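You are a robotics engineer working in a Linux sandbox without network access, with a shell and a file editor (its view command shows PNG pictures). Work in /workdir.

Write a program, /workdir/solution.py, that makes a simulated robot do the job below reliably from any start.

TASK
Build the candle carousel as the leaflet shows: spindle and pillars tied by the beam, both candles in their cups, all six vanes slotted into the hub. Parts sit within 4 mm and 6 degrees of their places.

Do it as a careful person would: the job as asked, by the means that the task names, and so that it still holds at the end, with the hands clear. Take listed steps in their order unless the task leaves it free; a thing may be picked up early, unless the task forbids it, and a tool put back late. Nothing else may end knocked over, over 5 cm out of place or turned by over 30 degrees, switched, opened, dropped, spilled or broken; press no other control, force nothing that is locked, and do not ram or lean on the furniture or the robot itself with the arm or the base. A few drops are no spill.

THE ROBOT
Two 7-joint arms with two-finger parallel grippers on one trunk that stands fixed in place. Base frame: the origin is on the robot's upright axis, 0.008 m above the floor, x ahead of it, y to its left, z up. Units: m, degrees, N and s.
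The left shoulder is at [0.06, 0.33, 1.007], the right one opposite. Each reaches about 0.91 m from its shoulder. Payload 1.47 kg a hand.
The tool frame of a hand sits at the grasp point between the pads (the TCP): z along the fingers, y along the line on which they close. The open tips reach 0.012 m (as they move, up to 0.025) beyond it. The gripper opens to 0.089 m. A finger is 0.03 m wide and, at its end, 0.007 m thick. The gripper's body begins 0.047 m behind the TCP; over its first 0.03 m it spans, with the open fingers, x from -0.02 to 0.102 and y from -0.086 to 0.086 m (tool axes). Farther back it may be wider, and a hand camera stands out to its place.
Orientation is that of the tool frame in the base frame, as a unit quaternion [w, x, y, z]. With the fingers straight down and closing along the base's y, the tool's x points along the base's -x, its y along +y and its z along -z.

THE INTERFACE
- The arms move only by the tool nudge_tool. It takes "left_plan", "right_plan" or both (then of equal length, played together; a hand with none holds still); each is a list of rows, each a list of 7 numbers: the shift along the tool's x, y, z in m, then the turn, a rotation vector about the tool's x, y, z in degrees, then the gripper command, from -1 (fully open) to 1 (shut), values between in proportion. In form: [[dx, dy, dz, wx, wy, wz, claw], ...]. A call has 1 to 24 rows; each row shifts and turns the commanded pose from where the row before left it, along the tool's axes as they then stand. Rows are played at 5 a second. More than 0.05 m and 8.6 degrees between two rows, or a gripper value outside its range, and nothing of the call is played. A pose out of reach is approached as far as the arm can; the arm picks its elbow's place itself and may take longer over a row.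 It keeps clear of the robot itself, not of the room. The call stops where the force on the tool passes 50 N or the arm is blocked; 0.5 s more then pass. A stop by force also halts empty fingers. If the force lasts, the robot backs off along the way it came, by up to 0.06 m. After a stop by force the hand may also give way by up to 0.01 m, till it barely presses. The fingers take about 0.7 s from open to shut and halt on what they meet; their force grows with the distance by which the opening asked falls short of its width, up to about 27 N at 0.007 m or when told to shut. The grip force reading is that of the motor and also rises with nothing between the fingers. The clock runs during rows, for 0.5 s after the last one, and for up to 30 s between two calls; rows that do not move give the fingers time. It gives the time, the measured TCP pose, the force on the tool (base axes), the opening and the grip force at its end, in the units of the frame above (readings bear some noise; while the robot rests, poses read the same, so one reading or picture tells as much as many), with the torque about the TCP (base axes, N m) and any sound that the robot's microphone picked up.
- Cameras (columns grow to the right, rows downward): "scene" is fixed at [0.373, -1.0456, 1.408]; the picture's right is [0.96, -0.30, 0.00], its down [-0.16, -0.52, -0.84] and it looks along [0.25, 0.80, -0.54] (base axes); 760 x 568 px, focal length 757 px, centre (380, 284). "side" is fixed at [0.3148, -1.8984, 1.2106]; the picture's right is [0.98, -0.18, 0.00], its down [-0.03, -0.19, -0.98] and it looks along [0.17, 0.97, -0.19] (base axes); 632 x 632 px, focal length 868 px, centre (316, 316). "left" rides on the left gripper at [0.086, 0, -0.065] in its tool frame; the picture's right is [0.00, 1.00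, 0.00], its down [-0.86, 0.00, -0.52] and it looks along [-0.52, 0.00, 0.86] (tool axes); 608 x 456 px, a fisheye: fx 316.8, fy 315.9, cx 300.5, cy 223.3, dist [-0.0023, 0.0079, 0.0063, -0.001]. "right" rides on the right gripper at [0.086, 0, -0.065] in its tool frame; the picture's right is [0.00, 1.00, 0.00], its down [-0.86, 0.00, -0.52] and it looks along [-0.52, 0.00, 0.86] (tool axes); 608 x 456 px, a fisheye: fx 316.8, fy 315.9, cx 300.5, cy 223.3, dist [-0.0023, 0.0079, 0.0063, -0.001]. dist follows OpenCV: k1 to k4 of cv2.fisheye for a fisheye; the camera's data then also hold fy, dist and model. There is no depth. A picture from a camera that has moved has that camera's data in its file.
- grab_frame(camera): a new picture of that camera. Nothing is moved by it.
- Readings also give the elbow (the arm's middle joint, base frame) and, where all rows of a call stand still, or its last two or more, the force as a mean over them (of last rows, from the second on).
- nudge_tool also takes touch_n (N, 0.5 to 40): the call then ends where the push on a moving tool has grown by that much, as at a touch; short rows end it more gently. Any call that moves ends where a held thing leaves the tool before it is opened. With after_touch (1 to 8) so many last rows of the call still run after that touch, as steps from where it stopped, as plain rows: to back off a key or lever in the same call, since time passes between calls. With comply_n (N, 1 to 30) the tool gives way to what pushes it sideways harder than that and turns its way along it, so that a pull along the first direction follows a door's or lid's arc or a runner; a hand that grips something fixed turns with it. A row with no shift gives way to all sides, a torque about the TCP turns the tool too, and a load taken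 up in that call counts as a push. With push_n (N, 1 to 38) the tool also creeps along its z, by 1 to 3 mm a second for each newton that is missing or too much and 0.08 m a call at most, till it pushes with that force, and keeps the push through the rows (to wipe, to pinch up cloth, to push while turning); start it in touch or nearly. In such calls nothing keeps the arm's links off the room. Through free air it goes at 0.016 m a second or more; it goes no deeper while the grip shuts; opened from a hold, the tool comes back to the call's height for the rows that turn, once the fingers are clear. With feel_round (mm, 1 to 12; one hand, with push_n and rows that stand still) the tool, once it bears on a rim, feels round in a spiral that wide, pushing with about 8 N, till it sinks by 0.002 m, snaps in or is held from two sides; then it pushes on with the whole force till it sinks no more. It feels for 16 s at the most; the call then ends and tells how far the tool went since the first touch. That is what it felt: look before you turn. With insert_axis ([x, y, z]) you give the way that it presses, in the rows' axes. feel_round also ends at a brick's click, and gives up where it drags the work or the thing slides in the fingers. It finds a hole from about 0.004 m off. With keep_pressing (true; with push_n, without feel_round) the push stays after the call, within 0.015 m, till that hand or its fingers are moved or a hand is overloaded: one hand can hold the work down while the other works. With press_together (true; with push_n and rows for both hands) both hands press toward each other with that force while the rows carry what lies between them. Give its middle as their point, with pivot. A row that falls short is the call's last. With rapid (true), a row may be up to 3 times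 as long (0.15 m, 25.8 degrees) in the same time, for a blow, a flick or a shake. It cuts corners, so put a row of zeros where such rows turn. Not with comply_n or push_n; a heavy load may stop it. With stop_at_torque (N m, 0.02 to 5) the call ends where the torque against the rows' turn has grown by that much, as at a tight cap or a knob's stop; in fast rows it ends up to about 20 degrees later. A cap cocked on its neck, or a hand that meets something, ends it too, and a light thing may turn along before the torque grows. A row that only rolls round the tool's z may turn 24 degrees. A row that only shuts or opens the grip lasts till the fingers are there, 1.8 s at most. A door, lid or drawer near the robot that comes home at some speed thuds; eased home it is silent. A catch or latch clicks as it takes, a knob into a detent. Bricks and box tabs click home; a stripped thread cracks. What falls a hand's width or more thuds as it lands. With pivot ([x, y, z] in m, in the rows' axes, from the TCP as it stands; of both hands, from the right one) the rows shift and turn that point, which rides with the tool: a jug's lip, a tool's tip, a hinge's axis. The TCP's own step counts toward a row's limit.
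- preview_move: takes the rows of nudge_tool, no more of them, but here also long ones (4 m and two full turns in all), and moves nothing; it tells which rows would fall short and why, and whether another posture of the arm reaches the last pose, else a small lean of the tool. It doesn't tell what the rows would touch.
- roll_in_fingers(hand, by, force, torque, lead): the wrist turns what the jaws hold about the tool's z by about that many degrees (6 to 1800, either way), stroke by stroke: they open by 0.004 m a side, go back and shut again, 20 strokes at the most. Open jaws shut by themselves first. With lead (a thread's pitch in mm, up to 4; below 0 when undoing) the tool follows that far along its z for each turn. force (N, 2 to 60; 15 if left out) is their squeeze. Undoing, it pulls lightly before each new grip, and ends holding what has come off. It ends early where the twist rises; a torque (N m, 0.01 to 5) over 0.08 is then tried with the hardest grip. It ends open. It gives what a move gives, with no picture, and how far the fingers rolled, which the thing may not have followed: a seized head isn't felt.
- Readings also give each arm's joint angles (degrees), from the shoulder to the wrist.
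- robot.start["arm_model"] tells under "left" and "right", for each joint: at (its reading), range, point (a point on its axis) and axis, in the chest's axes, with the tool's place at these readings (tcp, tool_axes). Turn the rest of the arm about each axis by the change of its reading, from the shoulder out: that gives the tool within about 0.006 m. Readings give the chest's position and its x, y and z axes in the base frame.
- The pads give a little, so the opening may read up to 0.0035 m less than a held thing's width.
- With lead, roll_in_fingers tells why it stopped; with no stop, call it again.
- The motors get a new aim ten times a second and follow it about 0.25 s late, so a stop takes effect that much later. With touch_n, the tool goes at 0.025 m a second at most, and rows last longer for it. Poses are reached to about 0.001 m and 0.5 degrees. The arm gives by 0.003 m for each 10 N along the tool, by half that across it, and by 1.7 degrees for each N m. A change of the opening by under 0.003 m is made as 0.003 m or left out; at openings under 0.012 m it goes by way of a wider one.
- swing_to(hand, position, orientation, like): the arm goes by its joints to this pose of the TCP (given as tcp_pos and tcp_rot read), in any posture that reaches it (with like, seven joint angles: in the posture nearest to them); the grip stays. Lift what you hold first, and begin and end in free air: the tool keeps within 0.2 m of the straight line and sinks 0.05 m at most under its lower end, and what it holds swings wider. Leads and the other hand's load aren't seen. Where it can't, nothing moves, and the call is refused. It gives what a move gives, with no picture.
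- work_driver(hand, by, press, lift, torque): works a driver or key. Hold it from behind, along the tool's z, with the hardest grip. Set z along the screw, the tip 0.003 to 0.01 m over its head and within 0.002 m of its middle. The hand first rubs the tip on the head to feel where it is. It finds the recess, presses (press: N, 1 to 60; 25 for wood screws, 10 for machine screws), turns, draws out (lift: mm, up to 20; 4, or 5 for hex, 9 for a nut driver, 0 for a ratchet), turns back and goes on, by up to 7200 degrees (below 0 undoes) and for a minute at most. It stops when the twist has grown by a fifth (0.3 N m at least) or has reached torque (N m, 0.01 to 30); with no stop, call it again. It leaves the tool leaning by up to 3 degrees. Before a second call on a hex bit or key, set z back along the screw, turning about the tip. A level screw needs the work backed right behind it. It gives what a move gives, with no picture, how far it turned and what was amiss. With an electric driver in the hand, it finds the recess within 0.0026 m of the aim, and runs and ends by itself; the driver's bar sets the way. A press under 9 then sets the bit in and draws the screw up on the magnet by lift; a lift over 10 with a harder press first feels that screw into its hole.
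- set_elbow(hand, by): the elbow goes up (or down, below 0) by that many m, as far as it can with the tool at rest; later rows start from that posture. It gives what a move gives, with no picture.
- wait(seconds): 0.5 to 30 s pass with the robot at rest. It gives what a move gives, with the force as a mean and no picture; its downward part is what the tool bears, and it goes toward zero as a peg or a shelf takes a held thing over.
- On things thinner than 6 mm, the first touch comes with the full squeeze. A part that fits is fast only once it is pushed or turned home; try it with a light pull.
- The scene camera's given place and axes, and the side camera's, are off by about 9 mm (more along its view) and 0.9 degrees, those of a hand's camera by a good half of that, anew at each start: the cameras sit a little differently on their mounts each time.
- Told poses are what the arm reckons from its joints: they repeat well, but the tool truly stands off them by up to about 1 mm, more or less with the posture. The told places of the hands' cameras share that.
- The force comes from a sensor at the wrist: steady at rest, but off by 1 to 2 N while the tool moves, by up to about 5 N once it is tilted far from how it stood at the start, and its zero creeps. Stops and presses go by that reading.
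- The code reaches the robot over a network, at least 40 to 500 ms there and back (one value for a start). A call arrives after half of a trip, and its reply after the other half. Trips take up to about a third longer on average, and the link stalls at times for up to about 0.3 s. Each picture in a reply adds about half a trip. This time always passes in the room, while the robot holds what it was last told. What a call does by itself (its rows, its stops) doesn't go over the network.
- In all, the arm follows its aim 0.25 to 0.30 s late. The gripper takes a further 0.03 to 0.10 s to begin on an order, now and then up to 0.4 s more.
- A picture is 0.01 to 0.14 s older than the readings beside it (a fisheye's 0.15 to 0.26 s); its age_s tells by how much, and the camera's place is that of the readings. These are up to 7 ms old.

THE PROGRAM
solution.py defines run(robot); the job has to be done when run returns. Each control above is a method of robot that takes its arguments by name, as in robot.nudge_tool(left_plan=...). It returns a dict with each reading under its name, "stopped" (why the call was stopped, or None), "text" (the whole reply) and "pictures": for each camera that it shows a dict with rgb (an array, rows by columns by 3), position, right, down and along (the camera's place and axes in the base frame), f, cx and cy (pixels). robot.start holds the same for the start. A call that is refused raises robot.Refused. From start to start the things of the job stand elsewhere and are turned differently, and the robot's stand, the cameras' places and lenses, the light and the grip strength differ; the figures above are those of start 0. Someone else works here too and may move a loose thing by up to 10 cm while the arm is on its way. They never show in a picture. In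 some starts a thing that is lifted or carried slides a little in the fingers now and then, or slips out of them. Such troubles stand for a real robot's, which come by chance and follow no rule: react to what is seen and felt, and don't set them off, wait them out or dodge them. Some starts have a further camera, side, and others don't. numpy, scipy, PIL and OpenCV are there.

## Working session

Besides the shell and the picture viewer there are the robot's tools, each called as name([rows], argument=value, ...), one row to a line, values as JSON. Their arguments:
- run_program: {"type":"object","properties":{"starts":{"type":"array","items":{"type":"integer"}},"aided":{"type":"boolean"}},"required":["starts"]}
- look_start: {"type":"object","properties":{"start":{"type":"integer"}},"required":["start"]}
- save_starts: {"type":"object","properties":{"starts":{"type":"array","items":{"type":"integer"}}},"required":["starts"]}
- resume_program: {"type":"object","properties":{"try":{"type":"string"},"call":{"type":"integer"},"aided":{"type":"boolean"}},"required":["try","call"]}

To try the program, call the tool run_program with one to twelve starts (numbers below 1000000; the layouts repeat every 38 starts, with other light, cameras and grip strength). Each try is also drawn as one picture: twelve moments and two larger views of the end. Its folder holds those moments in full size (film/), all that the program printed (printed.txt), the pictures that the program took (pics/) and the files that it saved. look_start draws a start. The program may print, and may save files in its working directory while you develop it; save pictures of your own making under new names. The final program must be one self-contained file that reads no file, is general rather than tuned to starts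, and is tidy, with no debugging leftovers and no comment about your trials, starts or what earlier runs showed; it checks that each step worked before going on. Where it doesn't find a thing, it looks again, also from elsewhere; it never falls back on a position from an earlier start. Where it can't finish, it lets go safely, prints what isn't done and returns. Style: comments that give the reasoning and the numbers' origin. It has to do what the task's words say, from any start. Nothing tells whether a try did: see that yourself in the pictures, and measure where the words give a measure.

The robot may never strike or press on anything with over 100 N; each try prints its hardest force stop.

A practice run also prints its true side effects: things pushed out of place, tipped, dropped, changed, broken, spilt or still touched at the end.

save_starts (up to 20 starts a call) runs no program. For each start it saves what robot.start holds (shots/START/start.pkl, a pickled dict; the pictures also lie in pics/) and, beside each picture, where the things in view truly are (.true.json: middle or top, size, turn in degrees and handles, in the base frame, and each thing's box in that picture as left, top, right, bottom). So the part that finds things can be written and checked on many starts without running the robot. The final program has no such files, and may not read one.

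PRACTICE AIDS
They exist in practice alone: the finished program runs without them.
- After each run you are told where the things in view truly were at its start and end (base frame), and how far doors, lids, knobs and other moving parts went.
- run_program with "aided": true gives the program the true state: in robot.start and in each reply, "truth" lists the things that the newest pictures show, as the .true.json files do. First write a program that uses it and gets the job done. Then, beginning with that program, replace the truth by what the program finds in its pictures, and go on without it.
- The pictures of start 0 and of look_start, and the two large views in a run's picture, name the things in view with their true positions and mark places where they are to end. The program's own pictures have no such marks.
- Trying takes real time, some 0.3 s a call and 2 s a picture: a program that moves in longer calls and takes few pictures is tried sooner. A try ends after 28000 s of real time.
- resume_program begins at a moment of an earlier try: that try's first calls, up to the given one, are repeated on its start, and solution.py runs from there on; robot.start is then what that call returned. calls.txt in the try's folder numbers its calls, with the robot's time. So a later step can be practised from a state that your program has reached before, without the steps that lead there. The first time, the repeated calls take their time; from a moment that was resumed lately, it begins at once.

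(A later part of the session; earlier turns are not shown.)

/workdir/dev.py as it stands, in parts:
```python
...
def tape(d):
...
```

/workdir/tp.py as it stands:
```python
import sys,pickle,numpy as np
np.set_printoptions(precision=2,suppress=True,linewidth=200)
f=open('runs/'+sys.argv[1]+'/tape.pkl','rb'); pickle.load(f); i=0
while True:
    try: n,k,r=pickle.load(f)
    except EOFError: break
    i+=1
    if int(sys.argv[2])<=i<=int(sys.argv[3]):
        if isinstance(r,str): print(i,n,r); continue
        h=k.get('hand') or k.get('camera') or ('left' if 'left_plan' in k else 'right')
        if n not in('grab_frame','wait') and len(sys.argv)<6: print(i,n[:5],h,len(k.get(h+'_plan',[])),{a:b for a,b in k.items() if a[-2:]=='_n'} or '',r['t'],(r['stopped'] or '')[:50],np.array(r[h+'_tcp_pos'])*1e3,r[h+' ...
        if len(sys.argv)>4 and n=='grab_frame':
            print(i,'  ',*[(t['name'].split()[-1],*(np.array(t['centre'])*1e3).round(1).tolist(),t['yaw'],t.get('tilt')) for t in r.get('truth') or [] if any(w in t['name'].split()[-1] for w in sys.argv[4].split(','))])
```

```bash
cd /workdir && python3 tp.py 018_start3 283 337 vane,hub 2>&1 | cut -c1-420 | head -70
```

```text
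284    ('hub', 567.0, 42.0, 947.0, -15.0, 4) ('vane', 507.0, 57.0, 974.0, 164.0, 4) ('vane', 583.0, -19.0, 946.0, -75.0, 7) ('vane', 551.0, 103.0, 954.0, 105.0, 1) ('vane', 627.0, 25.0, 948.0, -15.0, 5) ('vane', 653.0, -28.0, 748.0, 162.0, 41) ('vane', 522.0, -2.0, 948.0, -136.0, 6)
286    ('hub', 567.0, 42.0, 947.0, -15.0, 4) ('vane', 507.0, 57.0, 974.0, 164.0, 4) ('vane', 583.0, -19.0, 946.0, -75.0, 7) ('vane', 551.0, 103.0, 954.0, 105.0, 1) ('vane', 627.0, 25.0, 948.0, -15.0, 5) ('vane', 653.0, -28.0, 748.0, 162.0, 41) ('vane', 522.0, -2.0, 948.0, -136.0, 6)
287 nudge left 1  1592.6  [526.3  49.5 999.5] [0.3, 0.7, -0.5] 12.0 [27, -6, 5, 133, -44, 18, 52] 
288 nudge left 1  1593.5  [526.1  49.7 997.6] [0.4, 0.6, -0.4] 12.0 [27, -6, 5, 134, -44, 18, 53] 
289 nudge left 14 {'touch_n': 2.5} 1595.9 stopped in row 9 (left hand): the force on the too [526.1  49.7 988.7] [0.4, 0.6, 0.5] 12.0 [26, -5, 5, 134, -47, 17, 55] 
290 nudge left 2  1597.0  [526.5  50.1 998.5] [0.3, 0.7, -0.3] 12.0 [26, -6, 5, 134, -44, 18, 53] 
291 nudge left 14 {'touch_n': 2.5} 1599.4 stopped in row 9 (left hand): the force on the too [526.9  50.1 989. ] [0.0, 0.3, 0.8] 12.0 [26, -5, 5, 134, -47, 17, 55] 
292 nudge left 2  1600.5  [525.7  50.3 998.2] [0.2, 0.5, -0.4] 12.0 [26, -6, 5, 134, -44, 18, 53] 
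293 nudge left 14 {'touch_n': 2.5} 1602.9 stopped in row 9 (left hand): the force on the too [525.5  50.2 988.6] [0.2, 0.5, 1.0] 12.0 [26, -5, 5, 134, -47, 17, 55] 
294 nudge left 2  1604.0  [526.5  51.2 998.3] [0.4, 0.5, -0.5] 12.0 [26, -6, 5, 134, -44, 18, 52] 
295 nudge left 14 {'touch_n': 2.5} 1606.3 stopped in row 8 (left hand): the force on the too [525.4  51.3 988.6] [0.3, 0.3, 0.2] 12.0 [26, -5, 5, 134, -47, 17, 55] 
296 nudge left 2  1607.6  [526.2  49.5 998.1] [0.4, 0.7, -0.3] 12.0 [26, -6, 5, 134, -44, 18, 53] 
297 nudge left 14 {'touch_n': 2.5} 1610.0 stopped in row 9 (left hand): the force on the too [526.6  49.6 989.5] [0.4, 0.5, 0.5] 12.0 [26, -5, 6, 134, -46, 17, 55] 
298 nudge left 4  1611.4  [526.4  49.5 999.2] [0.5, 0.6, -0.3] 12.0 [26, -6, 5, 133, -44, 18, 52] 
300    ('hub', 566.0, 42.0, 947.0, -15.0, 3) ('vane', 507.0, 57.0, 974.0, 164.0, 4) ('vane', 583.0, -19.0, 948.0, -75.0, 6) ('vane', 549.0, 102.0, 953.0, 105.0, 2) ('vane', 627.0, 26.0, 951.0, -15.0, 4) ('vane', 654.0, -28.0, 748.0, 162.0, 41) ('vane', 522.0, -3.0, 947.0, -135.0, 6)
301 swing right 0  1650.4  [ 448.8 -122.5  973.8] [0.2, -1.2, 1.0] 88.8 [2, 12, -7, 153, -70, -68, 16] 
302 swing right 0  1654.8  [ 553.8  -92.6 1040.4] [0.2, -1.2, 0.9] 88.8 [1, 0, 10, 119, 62, 56, 20] 
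304    ('hub', 566.0, 42.0, 947.0, -15.0, 3) ('vane', 507.0, 57.0, 974.0, 164.0, 4) ('vane', 583.0, -19.0, 948.0, -75.0, 6) ('vane', 549.0, 102.0, 953.0, 105.0, 2) ('vane', 627.0, 26.0, 951.0, -15.0, 4) ('vane', 654.0, -28.0, 748.0, 162.0, 41) ('vane', 522.0, -3.0, 947.0, -135.0, 6)
306    ('hub', 566.0, 42.0, 947.0, -15.0, 3) ('vane', 507.0, 57.0, 974.0, 164.0, 4) ('vane', 583.0, -19.0, 948.0, -75.0, 6) ('vane', 549.0, 102.0, 953.0, 105.0, 2) ('vane', 627.0, 26.0, 951.0, -15.0, 4) ('vane', 654.0, -28.0, 748.0, 162.0, 41) ('vane', 522.0, -3.0, 947.0, -135.0, 6)
307 nudge left 2  1660.7  [523.2  49.4 996.7] [0.8, 0.6, -0.1] 12.0 [24, -6, 7, 134, -53, 16, 61] 
308 nudge left 1  1661.5  [523.3  49.6 995.8] [0.3, 0.5, 0.1] 12.0 [24, -6, 7, 134, -53, 16, 62] 
309 nudge left 14 {'touch_n': 2.5} 1663.9 stopped in row 8 (left hand): the force on the too [523.7  50.  987.9] [0.0, 0.9, 0.9] 12.0 [24, -6, 7, 135, -56, 16, 64] 
310 nudge left 2  1665.0  [524.5  49.4 996.5] [0.4, 0.6, -0.3] 12.0 [24, -6, 7, 134, -53, 16, 61] 
311 nudge left 14 {'touch_n': 2.5} 1667.2 stopped in row 8 (left hand): the force on the too [524.3  50.8 988. ] [0.5, 0.6, 0.5] 12.0 [23, -6, 7, 135, -56, 16, 64] 
312 nudge left 2  1668.2  [522.4  49.9 995.9] [0.4, 0.6, -0.2] 12.0 [24, -7, 7, 135, -53, 16, 62] 
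313 nudge left 14 {'touch_n': 2.5} 1671.7 stopped in row 14 (left hand): the force on the to [523.   50.8 976.4] [0.5, 0.5, 0.6] 12.0 [22, -4, 8, 135, -60, 15, 68] 
315    ('hub', 566.0, 42.0, 947.0, -14.0, 3) ('vane', 505.0, 58.0, 951.0, 165.0, 4) ('vane', 583.0, -19.0, 950.0, -74.0, 5) ('vane', 549.0, 103.0, 951.0, 105.0, 4) ('vane', 627.0, 26.0, 953.0, -14.0, 2) ('vane', 654.0, -29.0, 748.0, 162.0, 41) ('vane', 522.0, -3.0, 947.0, -134.0, 6)
316    ('hub', 566.0, 42.0, 947.0, -14.0, 3) ('vane', 505.0, 58.0, 951.0, 165.0, 4) ('vane', 583.0, -19.0, 950.0, -74.0, 5) ('vane', 549.0, 103.0, 951.0, 105.0, 4) ('vane', 627.0, 26.0, 953.0, -14.0, 2) ('vane', 654.0, -29.0, 748.0, 162.0, 41) ('vane', 522.0, -3.0, 947.0, -134.0, 6)
317 nudge left 7  1676.4  [523.4  49.9 996.8] [0.4, 0.3, -0.5] 12.0 [24, -6, 7, 134, -53, 16, 61] 
318 swing right 0  1680.0  [ 629.3  -79.4 1007.9] [-0.2, -1.0, 1.1] 88.8 [3, 42, 1, 69, 58, 96, 13] 
320    ('hub', 566.0, 42.0, 947.0, -15.0, 4) ('vane', 505.0, 57.0, 971.0, 165.0, 4) ('vane', 583.0, -19.0, 946.0, -75.0, 7) ('vane', 549.0, 102.0, 954.0, 105.0, 2) ('vane', 627.0, 25.0, 950.0, -14.0, 5) ('vane', 654.0, -29.0, 748.0, 162.0, 41) ('vane', 522.0, -3.0, 947.0, -135.0, 7)
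321 swing right 0  1685.1  [ 574.2  -39.5 1021.3] [0.2, -1.2, 1.0] 88.8 [8, 14, 1, 114, 87, 70, 100] 
323    ('hub', 566.0, 42.0, 947.0, -15.0, 4) ('vane', 505.0, 57.0, 971.0, 165.0, 4) ('vane', 583.0, -19.0, 946.0, -75.0, 7) ('vane', 549.0, 102.0, 954.0, 105.0, 2) ('vane', 627.0, 25.0, 950.0, -14.0, 5) ('vane', 654.0, -29.0, 748.0, 162.0, 41) ('vane', 522.0, -3.0, 947.0, -135.0, 7)
325    ('hub', 566.0, 42.0, 947.0, -15.0, 4) ('vane', 505.0, 57.0, 971.0, 165.0, 4) ('vane', 583.0, -19.0, 946.0, -75.0, 7) ('vane', 549.0, 102.0, 954.0, 105.0, 2) ('vane', 627.0, 25.0, 950.0, -14.0, 5) ('vane', 654.0, -29.0, 748.0, 162.0, 41) ('vane', 522.0, -3.0, 947.0, -135.0, 7)
326 nudge left 1  1690.7  [525.7  48.9 997.5] [0.4, 0.5, -0.4] 12.0 [25, -6, 7, 134, -48, 18, 57] 
327 nudge left 1  1691.5  [525.5  48.8 997.4] [0.5, 0.6, -0.3] 12.0 [25, -6, 7, 134, -48, 18, 57] 
328 nudge left 14 {'touch_n': 2.5} 1693.8 stopped in row 8 (left hand): the force on the too [524.9  49.5 989.2] [0.5, 0.4, 0.7] 12.0 [24, -5, 7, 134, -51, 17, 59] 
329 nudge left 2  1694.9  [526.   49.  997.3] [0.3, 0.9, -0.3] 12.0 [24, -6, 7, 134, -48, 18, 57] 
330 nudge left 14 {'touch_n': 2.5} 1697.1 stopped in row 8 (left hand): the force on the too [525.9  49.4 989.6] [0.4, 0.7, 0.8] 12.0 [24, -5, 7, 134, -51, 17, 59] 
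331 nudge left 2  1698.2  [524.2  49.5 996.8] [0.5, 0.4, -0.4] 12.0 [24, -6, 7, 134, -49, 17, 57] 
332 nudge left 14 {'touch_n': 2.5} 1700.5 stopped in row 8 (left hand): the force on the too [524.8  49.7 988.8] [0.5, 0.6, 0.3] 12.0 [24, -5, 7, 134, -51, 17, 59] 
333 nudge left 2  1701.6  [524.9  49.9 997.3] [0.7, 0.6, 0.0] 12.0 [24, -6, 7, 134, -48, 17, 57] 
334 nudge left 14 {'touch_n': 2.5} 1703.9 stopped in row 8 (left hand): the force on the too [525.3  49.7 988.7] [0.2, 0.6, 0.8] 12.0 [24, -5, 7, 134, -51, 16, 59] 
335 nudge left 2  1705.0  [525.4  48.2 997.4] [0.6, 0.5, -0.3] 12.0 [24, -6, 7, 134, -48, 18, 57] 
336 nudge left 14 {'touch_n': 2.5} 1707.4 stopped in row 9 (left hand): the force on the too [525.5  48.9 988.5] [0.6, 0.4, 0.6] 12.0 [24, -5, 8, 134, -51, 17, 60] 
337 nudge left 4  1708.9  [524.9  49.  998.1] [0.4, 0.5, -0.3] 12.0 [24, -6, 7, 134, -48, 18, 57] 
```

```bash
cd /workdir && awk -F'[][ ]' '$2>=264' runs/018_start3/log.txt | grep -v -E 'cand|seat\?|seat!' | cut -c1-230; ls runs/018_start3/*.jpg | tail -12
```

```text
[264 1531s] base [565.27  43.11 731.84] 0.68 479 [ 0.5   4.14  7.63  0.14  0.51 -0.43] [ 1.19 -3.31  3.33 -0.09 -0.36 -0.39]
[264 1531s] SURVEY 6 [('ba', 565, 43, 752), ('hu+', 566, 42, 947), ('va+', 582, -18, 947), ('va+', 551, 101, 954), ('va+', 626, 25, 948), ('va+', 522, -2, 950), ('be+', 567, 43, 912), ('pi+', 573, -24, 835), ('pi+', 558, 111, 833)
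[264 1531s] PLAN vane left 0.99 42 [ 48.  46.  -1. 132. -15. -56. -39.] True [ 32.  -4.  -1. 134. -46.  17.  55.]
[269 1557s] pre-grasp vane 0.89 60 [-0.44  0.65 -0.21 -0.02 -0.11  0.16]
[271 1562s] gap 12.0 [-0.2  0.1  1.1]
[274 1568s] REFUSED swing_to it found no way there; nothing moved
[277 1573s] watch 4.5 [ 176.1  -176.1    21.79] [ 3. 42. -0. 68. 59. 97. 13.]
[280 1578s] watch 6.34 [ -69.28 -120.     80.  ] [ 11.  22.  -1. 143. -54. -64.  12.]
[286 1589s]   measured vane ['0.77 68', '0.66 71', '0.85 17'] [ 0.35  0.07 -1.69  0.49 -1.23 -0.07] [0.07 0.08 0.13] 
[286 1589s]   measured hub ['0.86 55', '0.92 81', '0.91 62'] [-1.06  0.53  0.36 -3.16 -1.97 -0.29] [0.23 0.21 0.15] 
[286 1589s]   errors [-0.4 -0.3 -0.3 -0.1  0.1 -0.1] [-0.1 -0.3  0.1  0.1  0.  -0. ] [ 0.1  0.  -0.1  0.1  0.   0. ]
[286 1589s]   shares ba 0.73/256 hu 0.93/198 va 0.93/218 va 0.92/132 va 0.92/212 va 0.89/217 be 0.87/132 pi 0.89/119 pi 0.92/98 sp 0.87/106 ca 0.55/17 ca 0.90/37 va 0.76/156
[286 1589s] correction [ 0.25 -0.09  1.49 -0.71  1.61 -0.08]
[289 1596s] peck [0. 0.] left 9.6 of 11.8 True [ 0.31 -0.86] [0.  0.  0.9]
[291 1599s] peck [0.7 0. ] left 9.9 of 11.8 True [ 0.35 -0.5 ] [-0.3 -0.4  1.1]
[293 1603s] peck [-0.7  0. ] left 9.5 of 11.8 True [ 0.42 -0.43] [0.  0.  1.4]
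[295 1606s] peck [0.  0.7] left 9.5 of 11.8 True [-0.38 -0.03] [-0.1 -0.2  0.7]
[297 1610s] peck [-0.  -0.7] left 10.4 of 11.8 True [ 0.81 -0.27] [ 0.  -0.2  0.8]
[298 1611s] watch 5.07 [ -68.88 -119.53   80.08] [ 11.  22.  -1. 143. -54. -64.  13.]
[300 1622s] watch 8.63 [  61.88 -230.93   73.09] [ 10.  -0.   1. 119.  62.  56.  20.]
[306 1657s]   measured vane ['0.63 70', '0.73 79', '0.85 17'] [-0.03 -0.09  0.4   0.29  0.3   0.27] [0.07 0.08 0.14] 
[306 1657s]   measured hub ['0.91 72', '0.88 79', '0.91 53'] [-1.02  0.32  0.22 -3.43  0.66  0.01] [0.21 0.23 0.17] 
[306 1657s]   errors [-0.3 -0.3  0.3  0.  -0.  -0. ] [-0.5 -0.1  0.2  0.   0.1 -0.1] [-0.   0.2  0.1  0.1 -0.1 -0. ]
[306 1657s]   shares ba 0.72/293 hu 0.92/204 va 0.87/200 va 0.91/111 va 0.91/210 va 0.86/213 be 0.90/108 pi 0.92/106 pi 0.85/45 sp 0.90/64 ca 0.82/62 ca 0.92/47 va 0.73/166
[306 1657s] correction [ 2.17  0.11 -1.69 -0.56  2.38  0.82]
[309 1664s] peck [0. 0.] left 11.0 of 11.8 True [ 0.25 -0.46] [-0.3  0.4  0.8]
[311 1667s] peck [0.7 0. ] left 11.1 of 11.8 True [0.15 0.35] [0.1 0.  0.8]
[313 1672s] peck [-0.7  0. ] left -0.5 of 11.8 True [-0.06 -0.29] [ 0.1 -0.1  0.8]
[316 1673s]   measured vane ['0.62 5', '0.40 42'] [ 0.23 -0.07 -0.93 -0.09 -1.78 -0.09] [0.27 0.35 0.49] 
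[316 1673s]   measured hub ['0.89 53', '0.90 74'] [-1.09  0.41 -0.02 -2.39  1.97  0.11] [0.25 0.28 0.2 ] 
[316 1673s]   errors [-0.3 -0.1  0.4  0.1  0.1  0. ] [-0.1  0.2  0.2  0.1  0.  -0.1]
[316 1673s]   shares ba 0.72/160 hu 0.92/127 va 0.83/141 va 0.54/108 va 0.91/141 va 0.82/147 be 0.92/50 pi 0.86/67 pi 0.11/6 sp 0.94/44 ca 0.94/44 ca 0.89/43 va 0.46/47
[316 1673s] made? False [ 0.03 -0.22 -0.84 -0.93 -2.84 -0.77]
[317 1676s] watch 4.39 [ 176.1  -176.1    21.79] [ 3. 41. -0. 69. 59. 96. 13.]
[320 1681s] watch 6.26 [ -41.25 -153.96   13.94] [  9.  14.   0. 114.  87.  71. 100.]
[325 1688s]   measured vane ['0.82 77', '0.82 86', '0.65 17'] [ 0.46  0.05  0.52 -0.23  1.47  0.08] [0.09 0.08 0.12] 
[325 1688s]   measured hub ['0.83 56', '0.38 62', '0.90 46'] [-0.71  0.49  0.22 -3.73 -0.75 -0.26] [0.24 0.23 0.16] 
[325 1688s]   errors [-0.2 -0.3 -0.2 -0.1  0.1 -0. ] [ 0.1  0.2 -0.   0.   0.1 -0.1] [-0.  -0.2  0.2  0.   0.1 -0. ]
[325 1688s]   shares ba 0.75/121 hu 0.71/164 va 0.85/213 va 0.57/153 va 0.92/189 va 0.94/188 be 0.84/132 pi 0.80/101 pi 0.90/95 sp 0.86/109 ca 0.00/0 ca 0.88/31 va 0.83/180
[325 1688s] correction [-0.76  0.3   1.22 -0.23 -1.37  0.14]
[328 1694s] peck [0. 0.] left 10.9 of 11.8 True [0.21 0.15] [ 0.  -0.2  1. ]
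[330 1697s] peck [0.7 0. ] left 11.3 of 11.8 True [0.51 0.07] [ 0.1 -0.2  1.1]
[332 1700s] peck [-0.7  0. ] left 10.5 of 11.8 True [0.81 0.32] [0.  0.2 0.7]
[334 1704s] peck [0.  0.7] left 10.5 of 11.8 True [ 0.61 -0.39] [-0.5  0.   0.8]
[336 1707s] peck [-0.  -0.7] left 10.2 of 11.8 True [0.81 0.2 ] [ 0.  -0.1  0.9]
[337 1709s] MISHAP the vane did not go onto the slot
[340 1716s] END real 1179 cpu 244
runs/018_start3/zoom160.jpg
runs/018_start3/zoom175.jpg
runs/018_start3/zoom181.jpg
runs/018_start3/zoom186.jpg
runs/018_start3/zoom193.jpg
runs/018_start3/zoom208.jpg
runs/018_start3/zoom239.jpg
runs/018_start3/zoom269.jpg
runs/018_start3/zoom286.jpg
runs/018_start3/zoom306.jpg
runs/018_start3/zoom316.jpg
runs/018_start3/zoom325.jpg
```

View /workdir/runs/018_start3/zoom325.jpg

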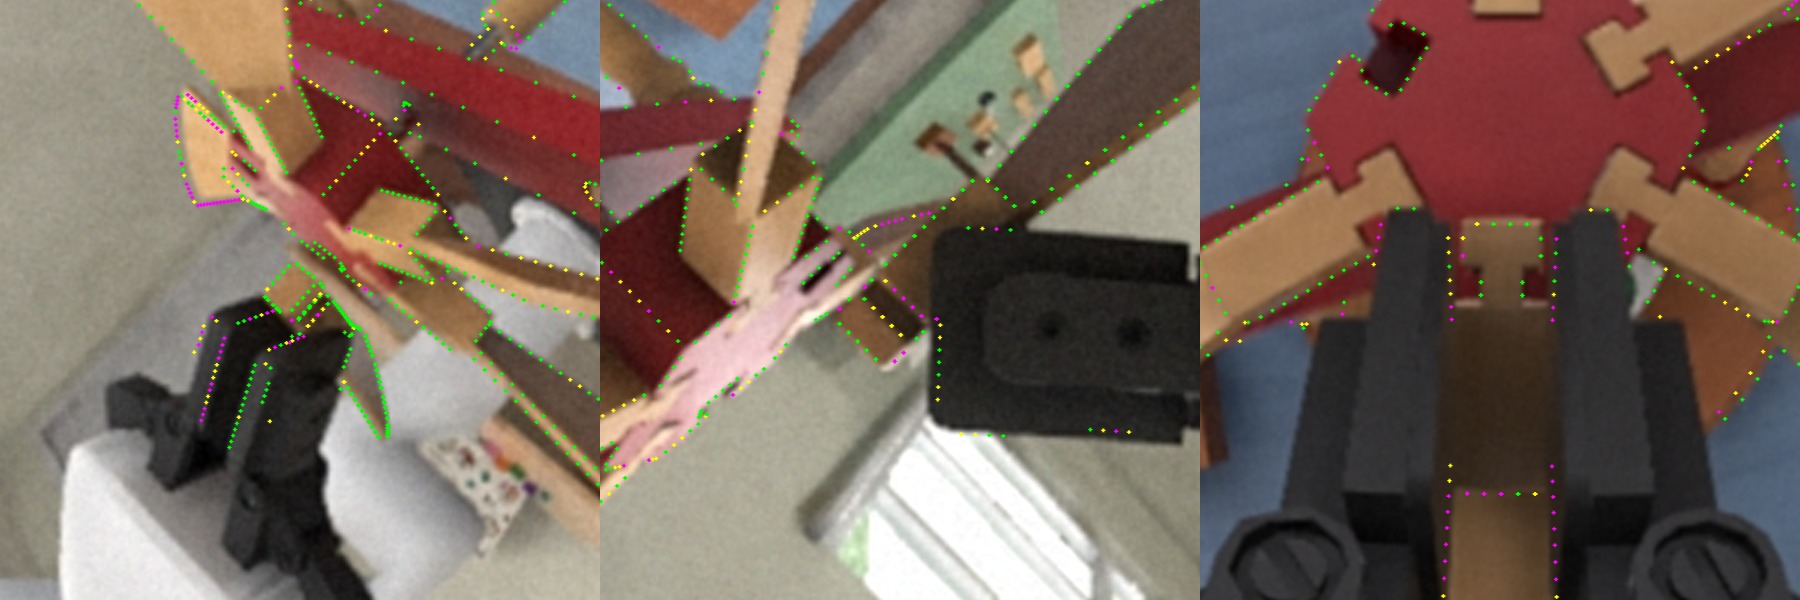

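View /workdir/runs/018_start3/zoom306.jpg

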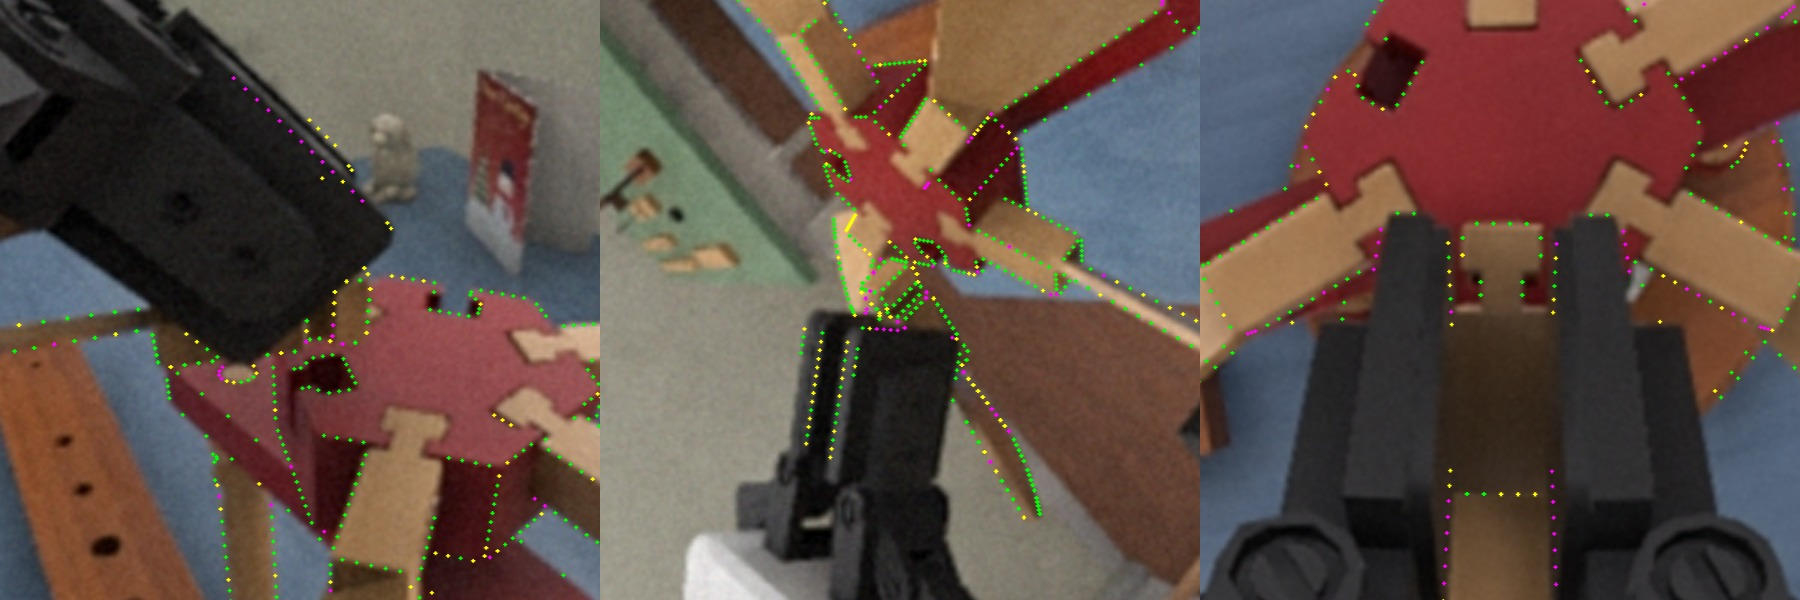

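```bash
cd /workdir && cat > t16.py <<'E'
import pickle,numpy as np,glob
from scipy.spatial.transform import Rotation as R
np.set_printoptions(precision=2,suppress=True,linewidth=200)
D=[];P=[];shown=0
for run in sorted(glob.glob('runs/020_*')):
    f=open(run+'/tape.pkl','rb'); pickle.load(f); prev={}
    while True:
        try: n,k,r=pickle.load(f)
        except EOFError: break
        if isinstance(r,str): continue
        h=k.get('hand') or ('left' if 'left_plan' in k else 'right')
        p=np.array(r[h+'_tcp_pos'])*1e3; w,*x=r[h+'_tcp_rot']; M=R.from_quat([*x,w]).as_matrix(); q=np.array(r[h+'_joint angles'])
        if n=='nudge_tool' and h in prev:
            rows=np.array(k[h+'_plan']); c=rows[:,:3].sum(0)*1e3
            if np.abs(c).max()<10:
                d=p-prev[h][0]; D.append(np.r_[d,d@M,c,p])
                if len(rows)==1 and np.abs(c).max()<1 and shown<40: shown+=1; print(h[0],'cmd',c,'got',d@M,'base',d,'dq',q-prev[h][1],p)
        prev[h]=(p,q)
D=np.array(D); print(len(D))
for name,cols in (('base d',D[:,:3]),('tool d',D[:,3:6]),('abs',D[:,9:12])):
    for step in (0.5,0.75,0.8,1,1.25,1.5):
        print(name,step,np.abs(np.exp(2j*np.pi*cols/step).mean(0)))
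E
python3 t16.py
```

```text
l cmd [0. 0. 0.] got [ 0.36  0.2  -0.4 ] base [ 0.2 -0.2  0.5] dq [ 0.   0.   0.  -0.2  0.   0.1 -0.1] [ 390.1  390.4 1147.5]
l cmd [0. 0. 0.] got [-0.04 -0.09 -0.03] base [0.1 0.  0. ] dq [0.1 0.  0.  0.  0.  0.  0. ] [ 624.4   61.  1017.4]
l cmd [0. 0. 0.] got [0. 0. 0.] base [0. 0. 0.] dq [0. 0. 0. 0. 0. 0. 0.] [ 624.4   61.  1017.4]
l cmd [-0.1 -0.1  0. ] got [-0.17 -0.41  0.12] base [ 0.4  0.1 -0.2] dq [ 0.   0.1  0.  -0.2  0.   0.   0.1] [ 621.9   16.2 1026.3]
l cmd [0.  0.1 0. ] got [0. 0. 0.] base [0. 0. 0.] dq [0.  0.  0.  0.  0.  0.1 0. ] [ 621.9   16.2 1026.3]
l cmd [0.  0.2 0. ] got [0. 0. 0.] base [0. 0. 0.] dq [ 0.   0.   0.   0.   0.  -0.1  0. ] [ 621.9   16.2 1026.3]
l cmd [0.  0.2 0. ] got [-0.29  0.68 -0.2 ] base [-0.7  0.3  0. ] dq [ 0.  -0.3  0.   0.3  0.   0.  -0.1] [ 621.2   16.5 1026.3]
l cmd [ 0.3 -0.4  0.1] got [ 0.14 -0.99  0.1 ] base [ 1.  -0.1  0. ] dq [ 0.   0.3  0.  -0.3  0.   0.1  0.1] [ 622.2   16.4 1026.3]
l cmd [0.1 0.4 0.1] got [0.76 1.46 0.29] base [-1.4 -0.9  0.2] dq [ 0.1 -0.2  0.1  0.3  0.  -0.2  0. ] [ 620.8   15.5 1026.5]
l cmd [-0.7  0.1  0.7] got [-1.27  0.14  1.15] base [-0.2  0.1 -1.7] dq [ 0.   0.1  0.   0.1  0.2 -0.1 -0.1] [ 631.7  131.2 1026.1]
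l cmd [-0.5  0.1  0.9] got [-0.1  -0.01  0.45] base [ 0.1 -0.2 -0.4] dq [ 0.   0.   0.1  0.   0.  -0.1 -0.1] [ 631.8  131.  1025.7]
l cmd [-0.7  0.   0.7] got [-1.01 -0.08  0.84] base [ 0.   0.2 -1.3] dq [ 0.   0.1  0.   0.1  0.1 -0.1 -0.1] [ 631.8  131.2 1024.4]
l cmd [-0.6  0.1  0.8] got [-0.6   0.04  0.8 ] base [ 0.  -0.1 -1. ] dq [ 0.   0.   0.   0.1  0.1 -0.1 -0.2] [ 631.8  131.1 1023.4]
l cmd [0. 0. 0.] got [ 0.3  0.3 -0.4] base [ 0.  -0.3  0.5] dq [0. 0. 0. 0. 0. 0. 0.] [ 597.2   97.  1017.3]
l cmd [0. 0. 0.] got [0. 0. 0.] base [0. 0. 0.] dq [0. 0. 0. 0. 0. 0. 0.] [ 597.2   97.  1017.3]
l cmd [-0.4  0.2 -0.3] got [-0.8   0.19 -1.12] base [0.4 1.3 0.3] dq [-0.1  0.   0.   0.   0.   0.   0. ] [ 532.7    8.7 1026.7]
l cmd [ 0.5 -0.1  0.4] got [ 0.87 -0.15  0.92] base [-0.4 -1.2 -0.1] dq [0.1 0.  0.  0.  0.  0.  0. ] [ 532.3    7.5 1026.6]
l cmd [-0.3  0.1 -0.2] got [-0.07  0.04 -0.06] base [0.  0.1 0. ] dq [0. 0. 0. 0. 0. 0. 0.] [ 532.3    7.6 1026.6]
l cmd [-0.2  0.1 -0.2] got [-1.17  0.07  0.03] base [ 0.3  0.8 -0.8] dq [-0.1  0.   0.   0.1  0.  -0.1 -0.1] [ 532.6    8.4 1025.8]
l cmd [0.3 0.  0.2] got [0.3 0.  0. ] base [-0.1 -0.2  0.2] dq [0. 0. 0. 0. 0. 0. 0.] [ 532.5    8.2 1026. ]
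l cmd [0.1 0.  0.2] got [0. 0. 0.] base [0. 0. 0.] dq [0. 0. 0. 0. 0. 0. 0.] [ 532.5    8.2 1026. ]
l cmd [-0.7  0.1  0.8] got [-0.44  0.27  1.04] base [-0.3 -0.2 -1.1] dq [ 0.   0.   0.   0.2  0.  -0.1 -0.1] [ 651.9   62.7 1027.4]
l cmd [-0.8 -0.1  0.7] got [-1.6  -0.54  0.22] base [ 0.7  1.1 -1.1] dq [-0.1  0.   0.   0.1  0.  -0.1 -0.1] [ 652.6   63.8 1026.3]
l cmd [-0.8 -0.3  0.7] got [-0.8  -0.07  0.78] base [ 0.1  0.2 -1.1] dq [ 0.   0.   0.   0.1  0.  -0.1 -0.1] [ 651.8   62.9 1023.7]
l cmd [0. 0. 0.] got [ 0.    0.05 -0.13] base [-0.1  0.   0.1] dq [0. 0. 0. 0. 0. 0. 0.] [ 599.6  -42.  1017.7]
l cmd [0. 0. 0.] got [0. 0. 0.] base [0. 0. 0.] dq [0. 0. 0. 0. 0. 0. 0.] [ 599.6  -42.  1017.7]
l cmd [-0.2  0.1 -0.2] got [-0.22  0.36 -1.14] base [-0.8  0.6  0.7] dq [ 0.  -0.2  0.   0.2  0.  -0.1  0.1] [ 512.7   26.3 1026.2]
l cmd [ 0.4 -0.1  0.4] got [ 0.38 -0.64  0.87] base [ 1.  -0.4 -0.4] dq [ 0.   0.2  0.  -0.2  0.   0.1  0. ] [ 513.7   25.9 1025.8]
l cmd [-0.1  0.3 -0.2] got [ 0.09  0.09 -0.18] base [-0.1  0.   0.2] dq [0. 0. 0. 0. 0. 0. 0.] [ 513.6   25.9 1026. ]
l cmd [-0.1  0.2 -0.1] got [-0.25  0.8  -0.63] base [-1.   0.1  0.3] dq [ 0.  -0.2  0.   0.2  0.  -0.1  0. ] [ 512.6   26.  1026.3]
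l cmd [ 0.2 -0.3  0.3] got [ 0.06 -0.85  0.72] base [ 1.   0.  -0.5] dq [ 0.   0.2  0.  -0.2  0.   0.1  0. ] [ 513.6   26.  1025.8]
l cmd [ 0.   0.3 -0.1] got [ 0.09  0.09 -0.18] base [-0.1  0.   0.2] dq [0. 0. 0. 0. 0. 0. 0.] [ 513.5   26.  1026. ]
l cmd [-0.6  0.4  0.8] got [0.2  1.23 0.99] base [ 0.6 -1.3 -0.7] dq [ 0.   0.3  0.1 -0.2 -0.1 -0.1  0.2] [ 530.8   73.8 1026.8]
l cmd [-0.4 -0.4  0.9] got [ 0.07 -1.26  0.9 ] base [ 0.7  1.2 -0.7] dq [-0.1  0.  -0.1  0.1 -0.1 -0.2 -0.1] [ 530.3   75.2 1025. ]
l cmd [-0.6  0.5  0.8] got [-0.84  0.22  0.88] base [-0.2 -0.2 -1.2] dq [ 0.   0.1  0.   0.1 -0.1 -0.2  0.1] [ 530.1   75.  1023.8]
r cmd [0. 0. 0.] got [-0.44  0.    0.05] base [-0.4  0.  -0.2] dq [ 0.1 -0.1  0.   0.1  0.   0.   0.1] [ 390.3 -389.6 1146.9]
r cmd [0. 0. 0.] got [ 0.06 -0.   -0.08] base [0.  0.  0.1] dq [ 0.   0.  -0.1  0.   0.   0.1  0. ] [ 622.   -40.3 1017.4]
r cmd [0. 0. 0.] got [0. 0. 0.] base [0. 0. 0.] dq [0. 0. 0. 0. 0. 0. 0.] [ 622.   -40.3 1017.4]
r cmd [0.1 0.4 0.1] got [ 0.23  0.07 -0.21] base [0.1 0.  0.3] dq [0. 0. 0. 0. 0. 0. 0.] [ 456.5 -122.4 1026.3]
r cmd [0.  0.3 0. ] got [0.47 1.3  0.21] base [ 1.3 -0.5  0.1] dq [ 0.   0.2 -0.1 -0.2  0.   0.  -0.1] [ 457.8 -122.9 1026.4]
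471
base d 0.5 [0.18 0.13 0.09]
base d 0.75 [0.22 0.25 0.08]
base d 0.8 [0.24 0.27 0.11]
base d 1 [0.27 0.3  0.21]
base d 1.25 [0.28 0.29 0.24]
base d 1.5 [0.28 0.31 0.15]
tool d 0.5 [0.05 0.16 0.05]
tool d 0.75 [0.13 0.22 0.18]
tool d 0.8 [0.12 0.22 0.17]
tool d 1 [0.09 0.29 0.18]
tool d 1.25 [0.17 0.36 0.15]
tool d 1.5 [0.16 0.38 0.13]
abs 0.5 [0.07 0.06 0.  ]
abs 0.75 [0.07 0.05 0.04]
abs 0.8 [0.1  0.04 0.03]
abs 1 [0.02 0.06 0.05]
abs 1.25 [0.03 0.08 0.16]
abs 1.5 [0.02 0.08 0.22]
```

```bash
cd /workdir && cat > t17.py <<'E'
import pickle,numpy as np,sys
from scipy.spatial.transform import Rotation as R
np.set_printoptions(precision=2,suppress=True,linewidth=200)
f=open('runs/'+sys.argv[1]+'/tape.pkl','rb'); pickle.load(f); prev={}; i=0
while True:
    try: n,k,r=pickle.load(f)
    except EOFError: break
    i+=1
    if isinstance(r,str) or n in('grab_frame','wait'): continue
    h=k.get('hand') or ('left' if 'left_plan' in k else 'right')
    p=np.array(r[h+'_tcp_pos'])*1e3; w,*x=r[h+'_tcp_rot']; M=R.from_quat([*x,w]).as_matrix()
    if n=='nudge_tool' and k.get('touch_n')==4 and len(k[h+'_plan'])>10:
        c=np.array(k[h+'_plan'])[:,:3].sum(0)*1e3
        print(i,'short',c-(p-prev[h])@M,'z',p[2],'y.z',M[2].round(2),r[h+'_finger_gap'],r[h+'_ft_force'],(r['stopped'] or '')[:200])
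    prev[h]=p
E
python3 t17.py 018_start3; python3 - <<'E'
import json,glob,collections
c=collections.Counter()
for s in range(38):
    seen={}
    for f in glob.glob(f'/workdir/shots/{s}/pics/*.true.json'):
        d=json.load(open(f)); d=d if isinstance(d,list) else d.get('things',d)
        for t in d:
            if t['name'].split()[-1]=='vane': seen[tuple(t['centre'])]=t.get('tilt') or 0
    c[len(seen),sum(v>20 for v in seen.values())]+=1
print(c)
E
```

```text
28 short [-0.71  1.03 -0.36] z 973.8 y.z [ 0.65  0.1  -0.76] 0.018 [-0.1, 0.1, -0.1] 
39 short [-0.09 -0.05  0.8 ] z 974.9 y.z [ 0.62 -0.06 -0.78] 0.018 [0.1, 0.2, 0.1] 
52 short [-0.65 -0.26  0.07] z 776.6999999999999 y.z [ 0.62  0.   -0.79] 0.0176 [-0.3, -0.7, 0.7] 
139 short [-0.75  0.57  1.66] z 763.5 y.z [ 0.64 -0.55 -0.54] 0.0176 [-0.3, -0.9, 1.1] stopped in row 14 (right hand): the force on the tool changed by as much as was asked; the commanded pose now lies on the row's line, as far along as the tool got
161 short [-1.06  0.1   1.71] z 763.3 y.z [ 0.64 -0.55 -0.54] 0.0172 [0.1, -2.2, 2.6] 
194 short [-0.14 -0.09 -0.47] z 763.7 y.z [-0.32  0.01 -0.95] 0.0296 [0.6, 0.2, 0.1] 
209 short [-1.38  0.41  0.45] z 763.3 y.z [ 0.64 -0.55 -0.54] 0.0172 [-0.4, 1.4, 2.5] stopped in row 15 (left hand): the force on the tool changed by as much as was asked; the commanded pose now lies on the row's line, as far along as the tool got
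240 short [-1.47  1.26  1.73] z 763.5999999999999 y.z [ 0.63 -0.55 -0.54] 0.0176 [0.6, 0.7, 0.6] stopped in row 14 (left hand): the force on the tool changed by as much as was asked; the commanded pose now lies on the row's line, as far along as the tool got
270 short [-0.32  0.48  1.12] z 763.1 y.z [ 0.64 -0.55 -0.54] 0.0168 [1.2, 0.0, 1.7] stopped in row 15 (left hand): the force on the tool changed by as much as was asked; the commanded pose now lies on the row's line, as far along as the tool got
Counter({(6, 1): 16, (6, 2): 16, (6, 3): 5, (6, 4): 1})
```

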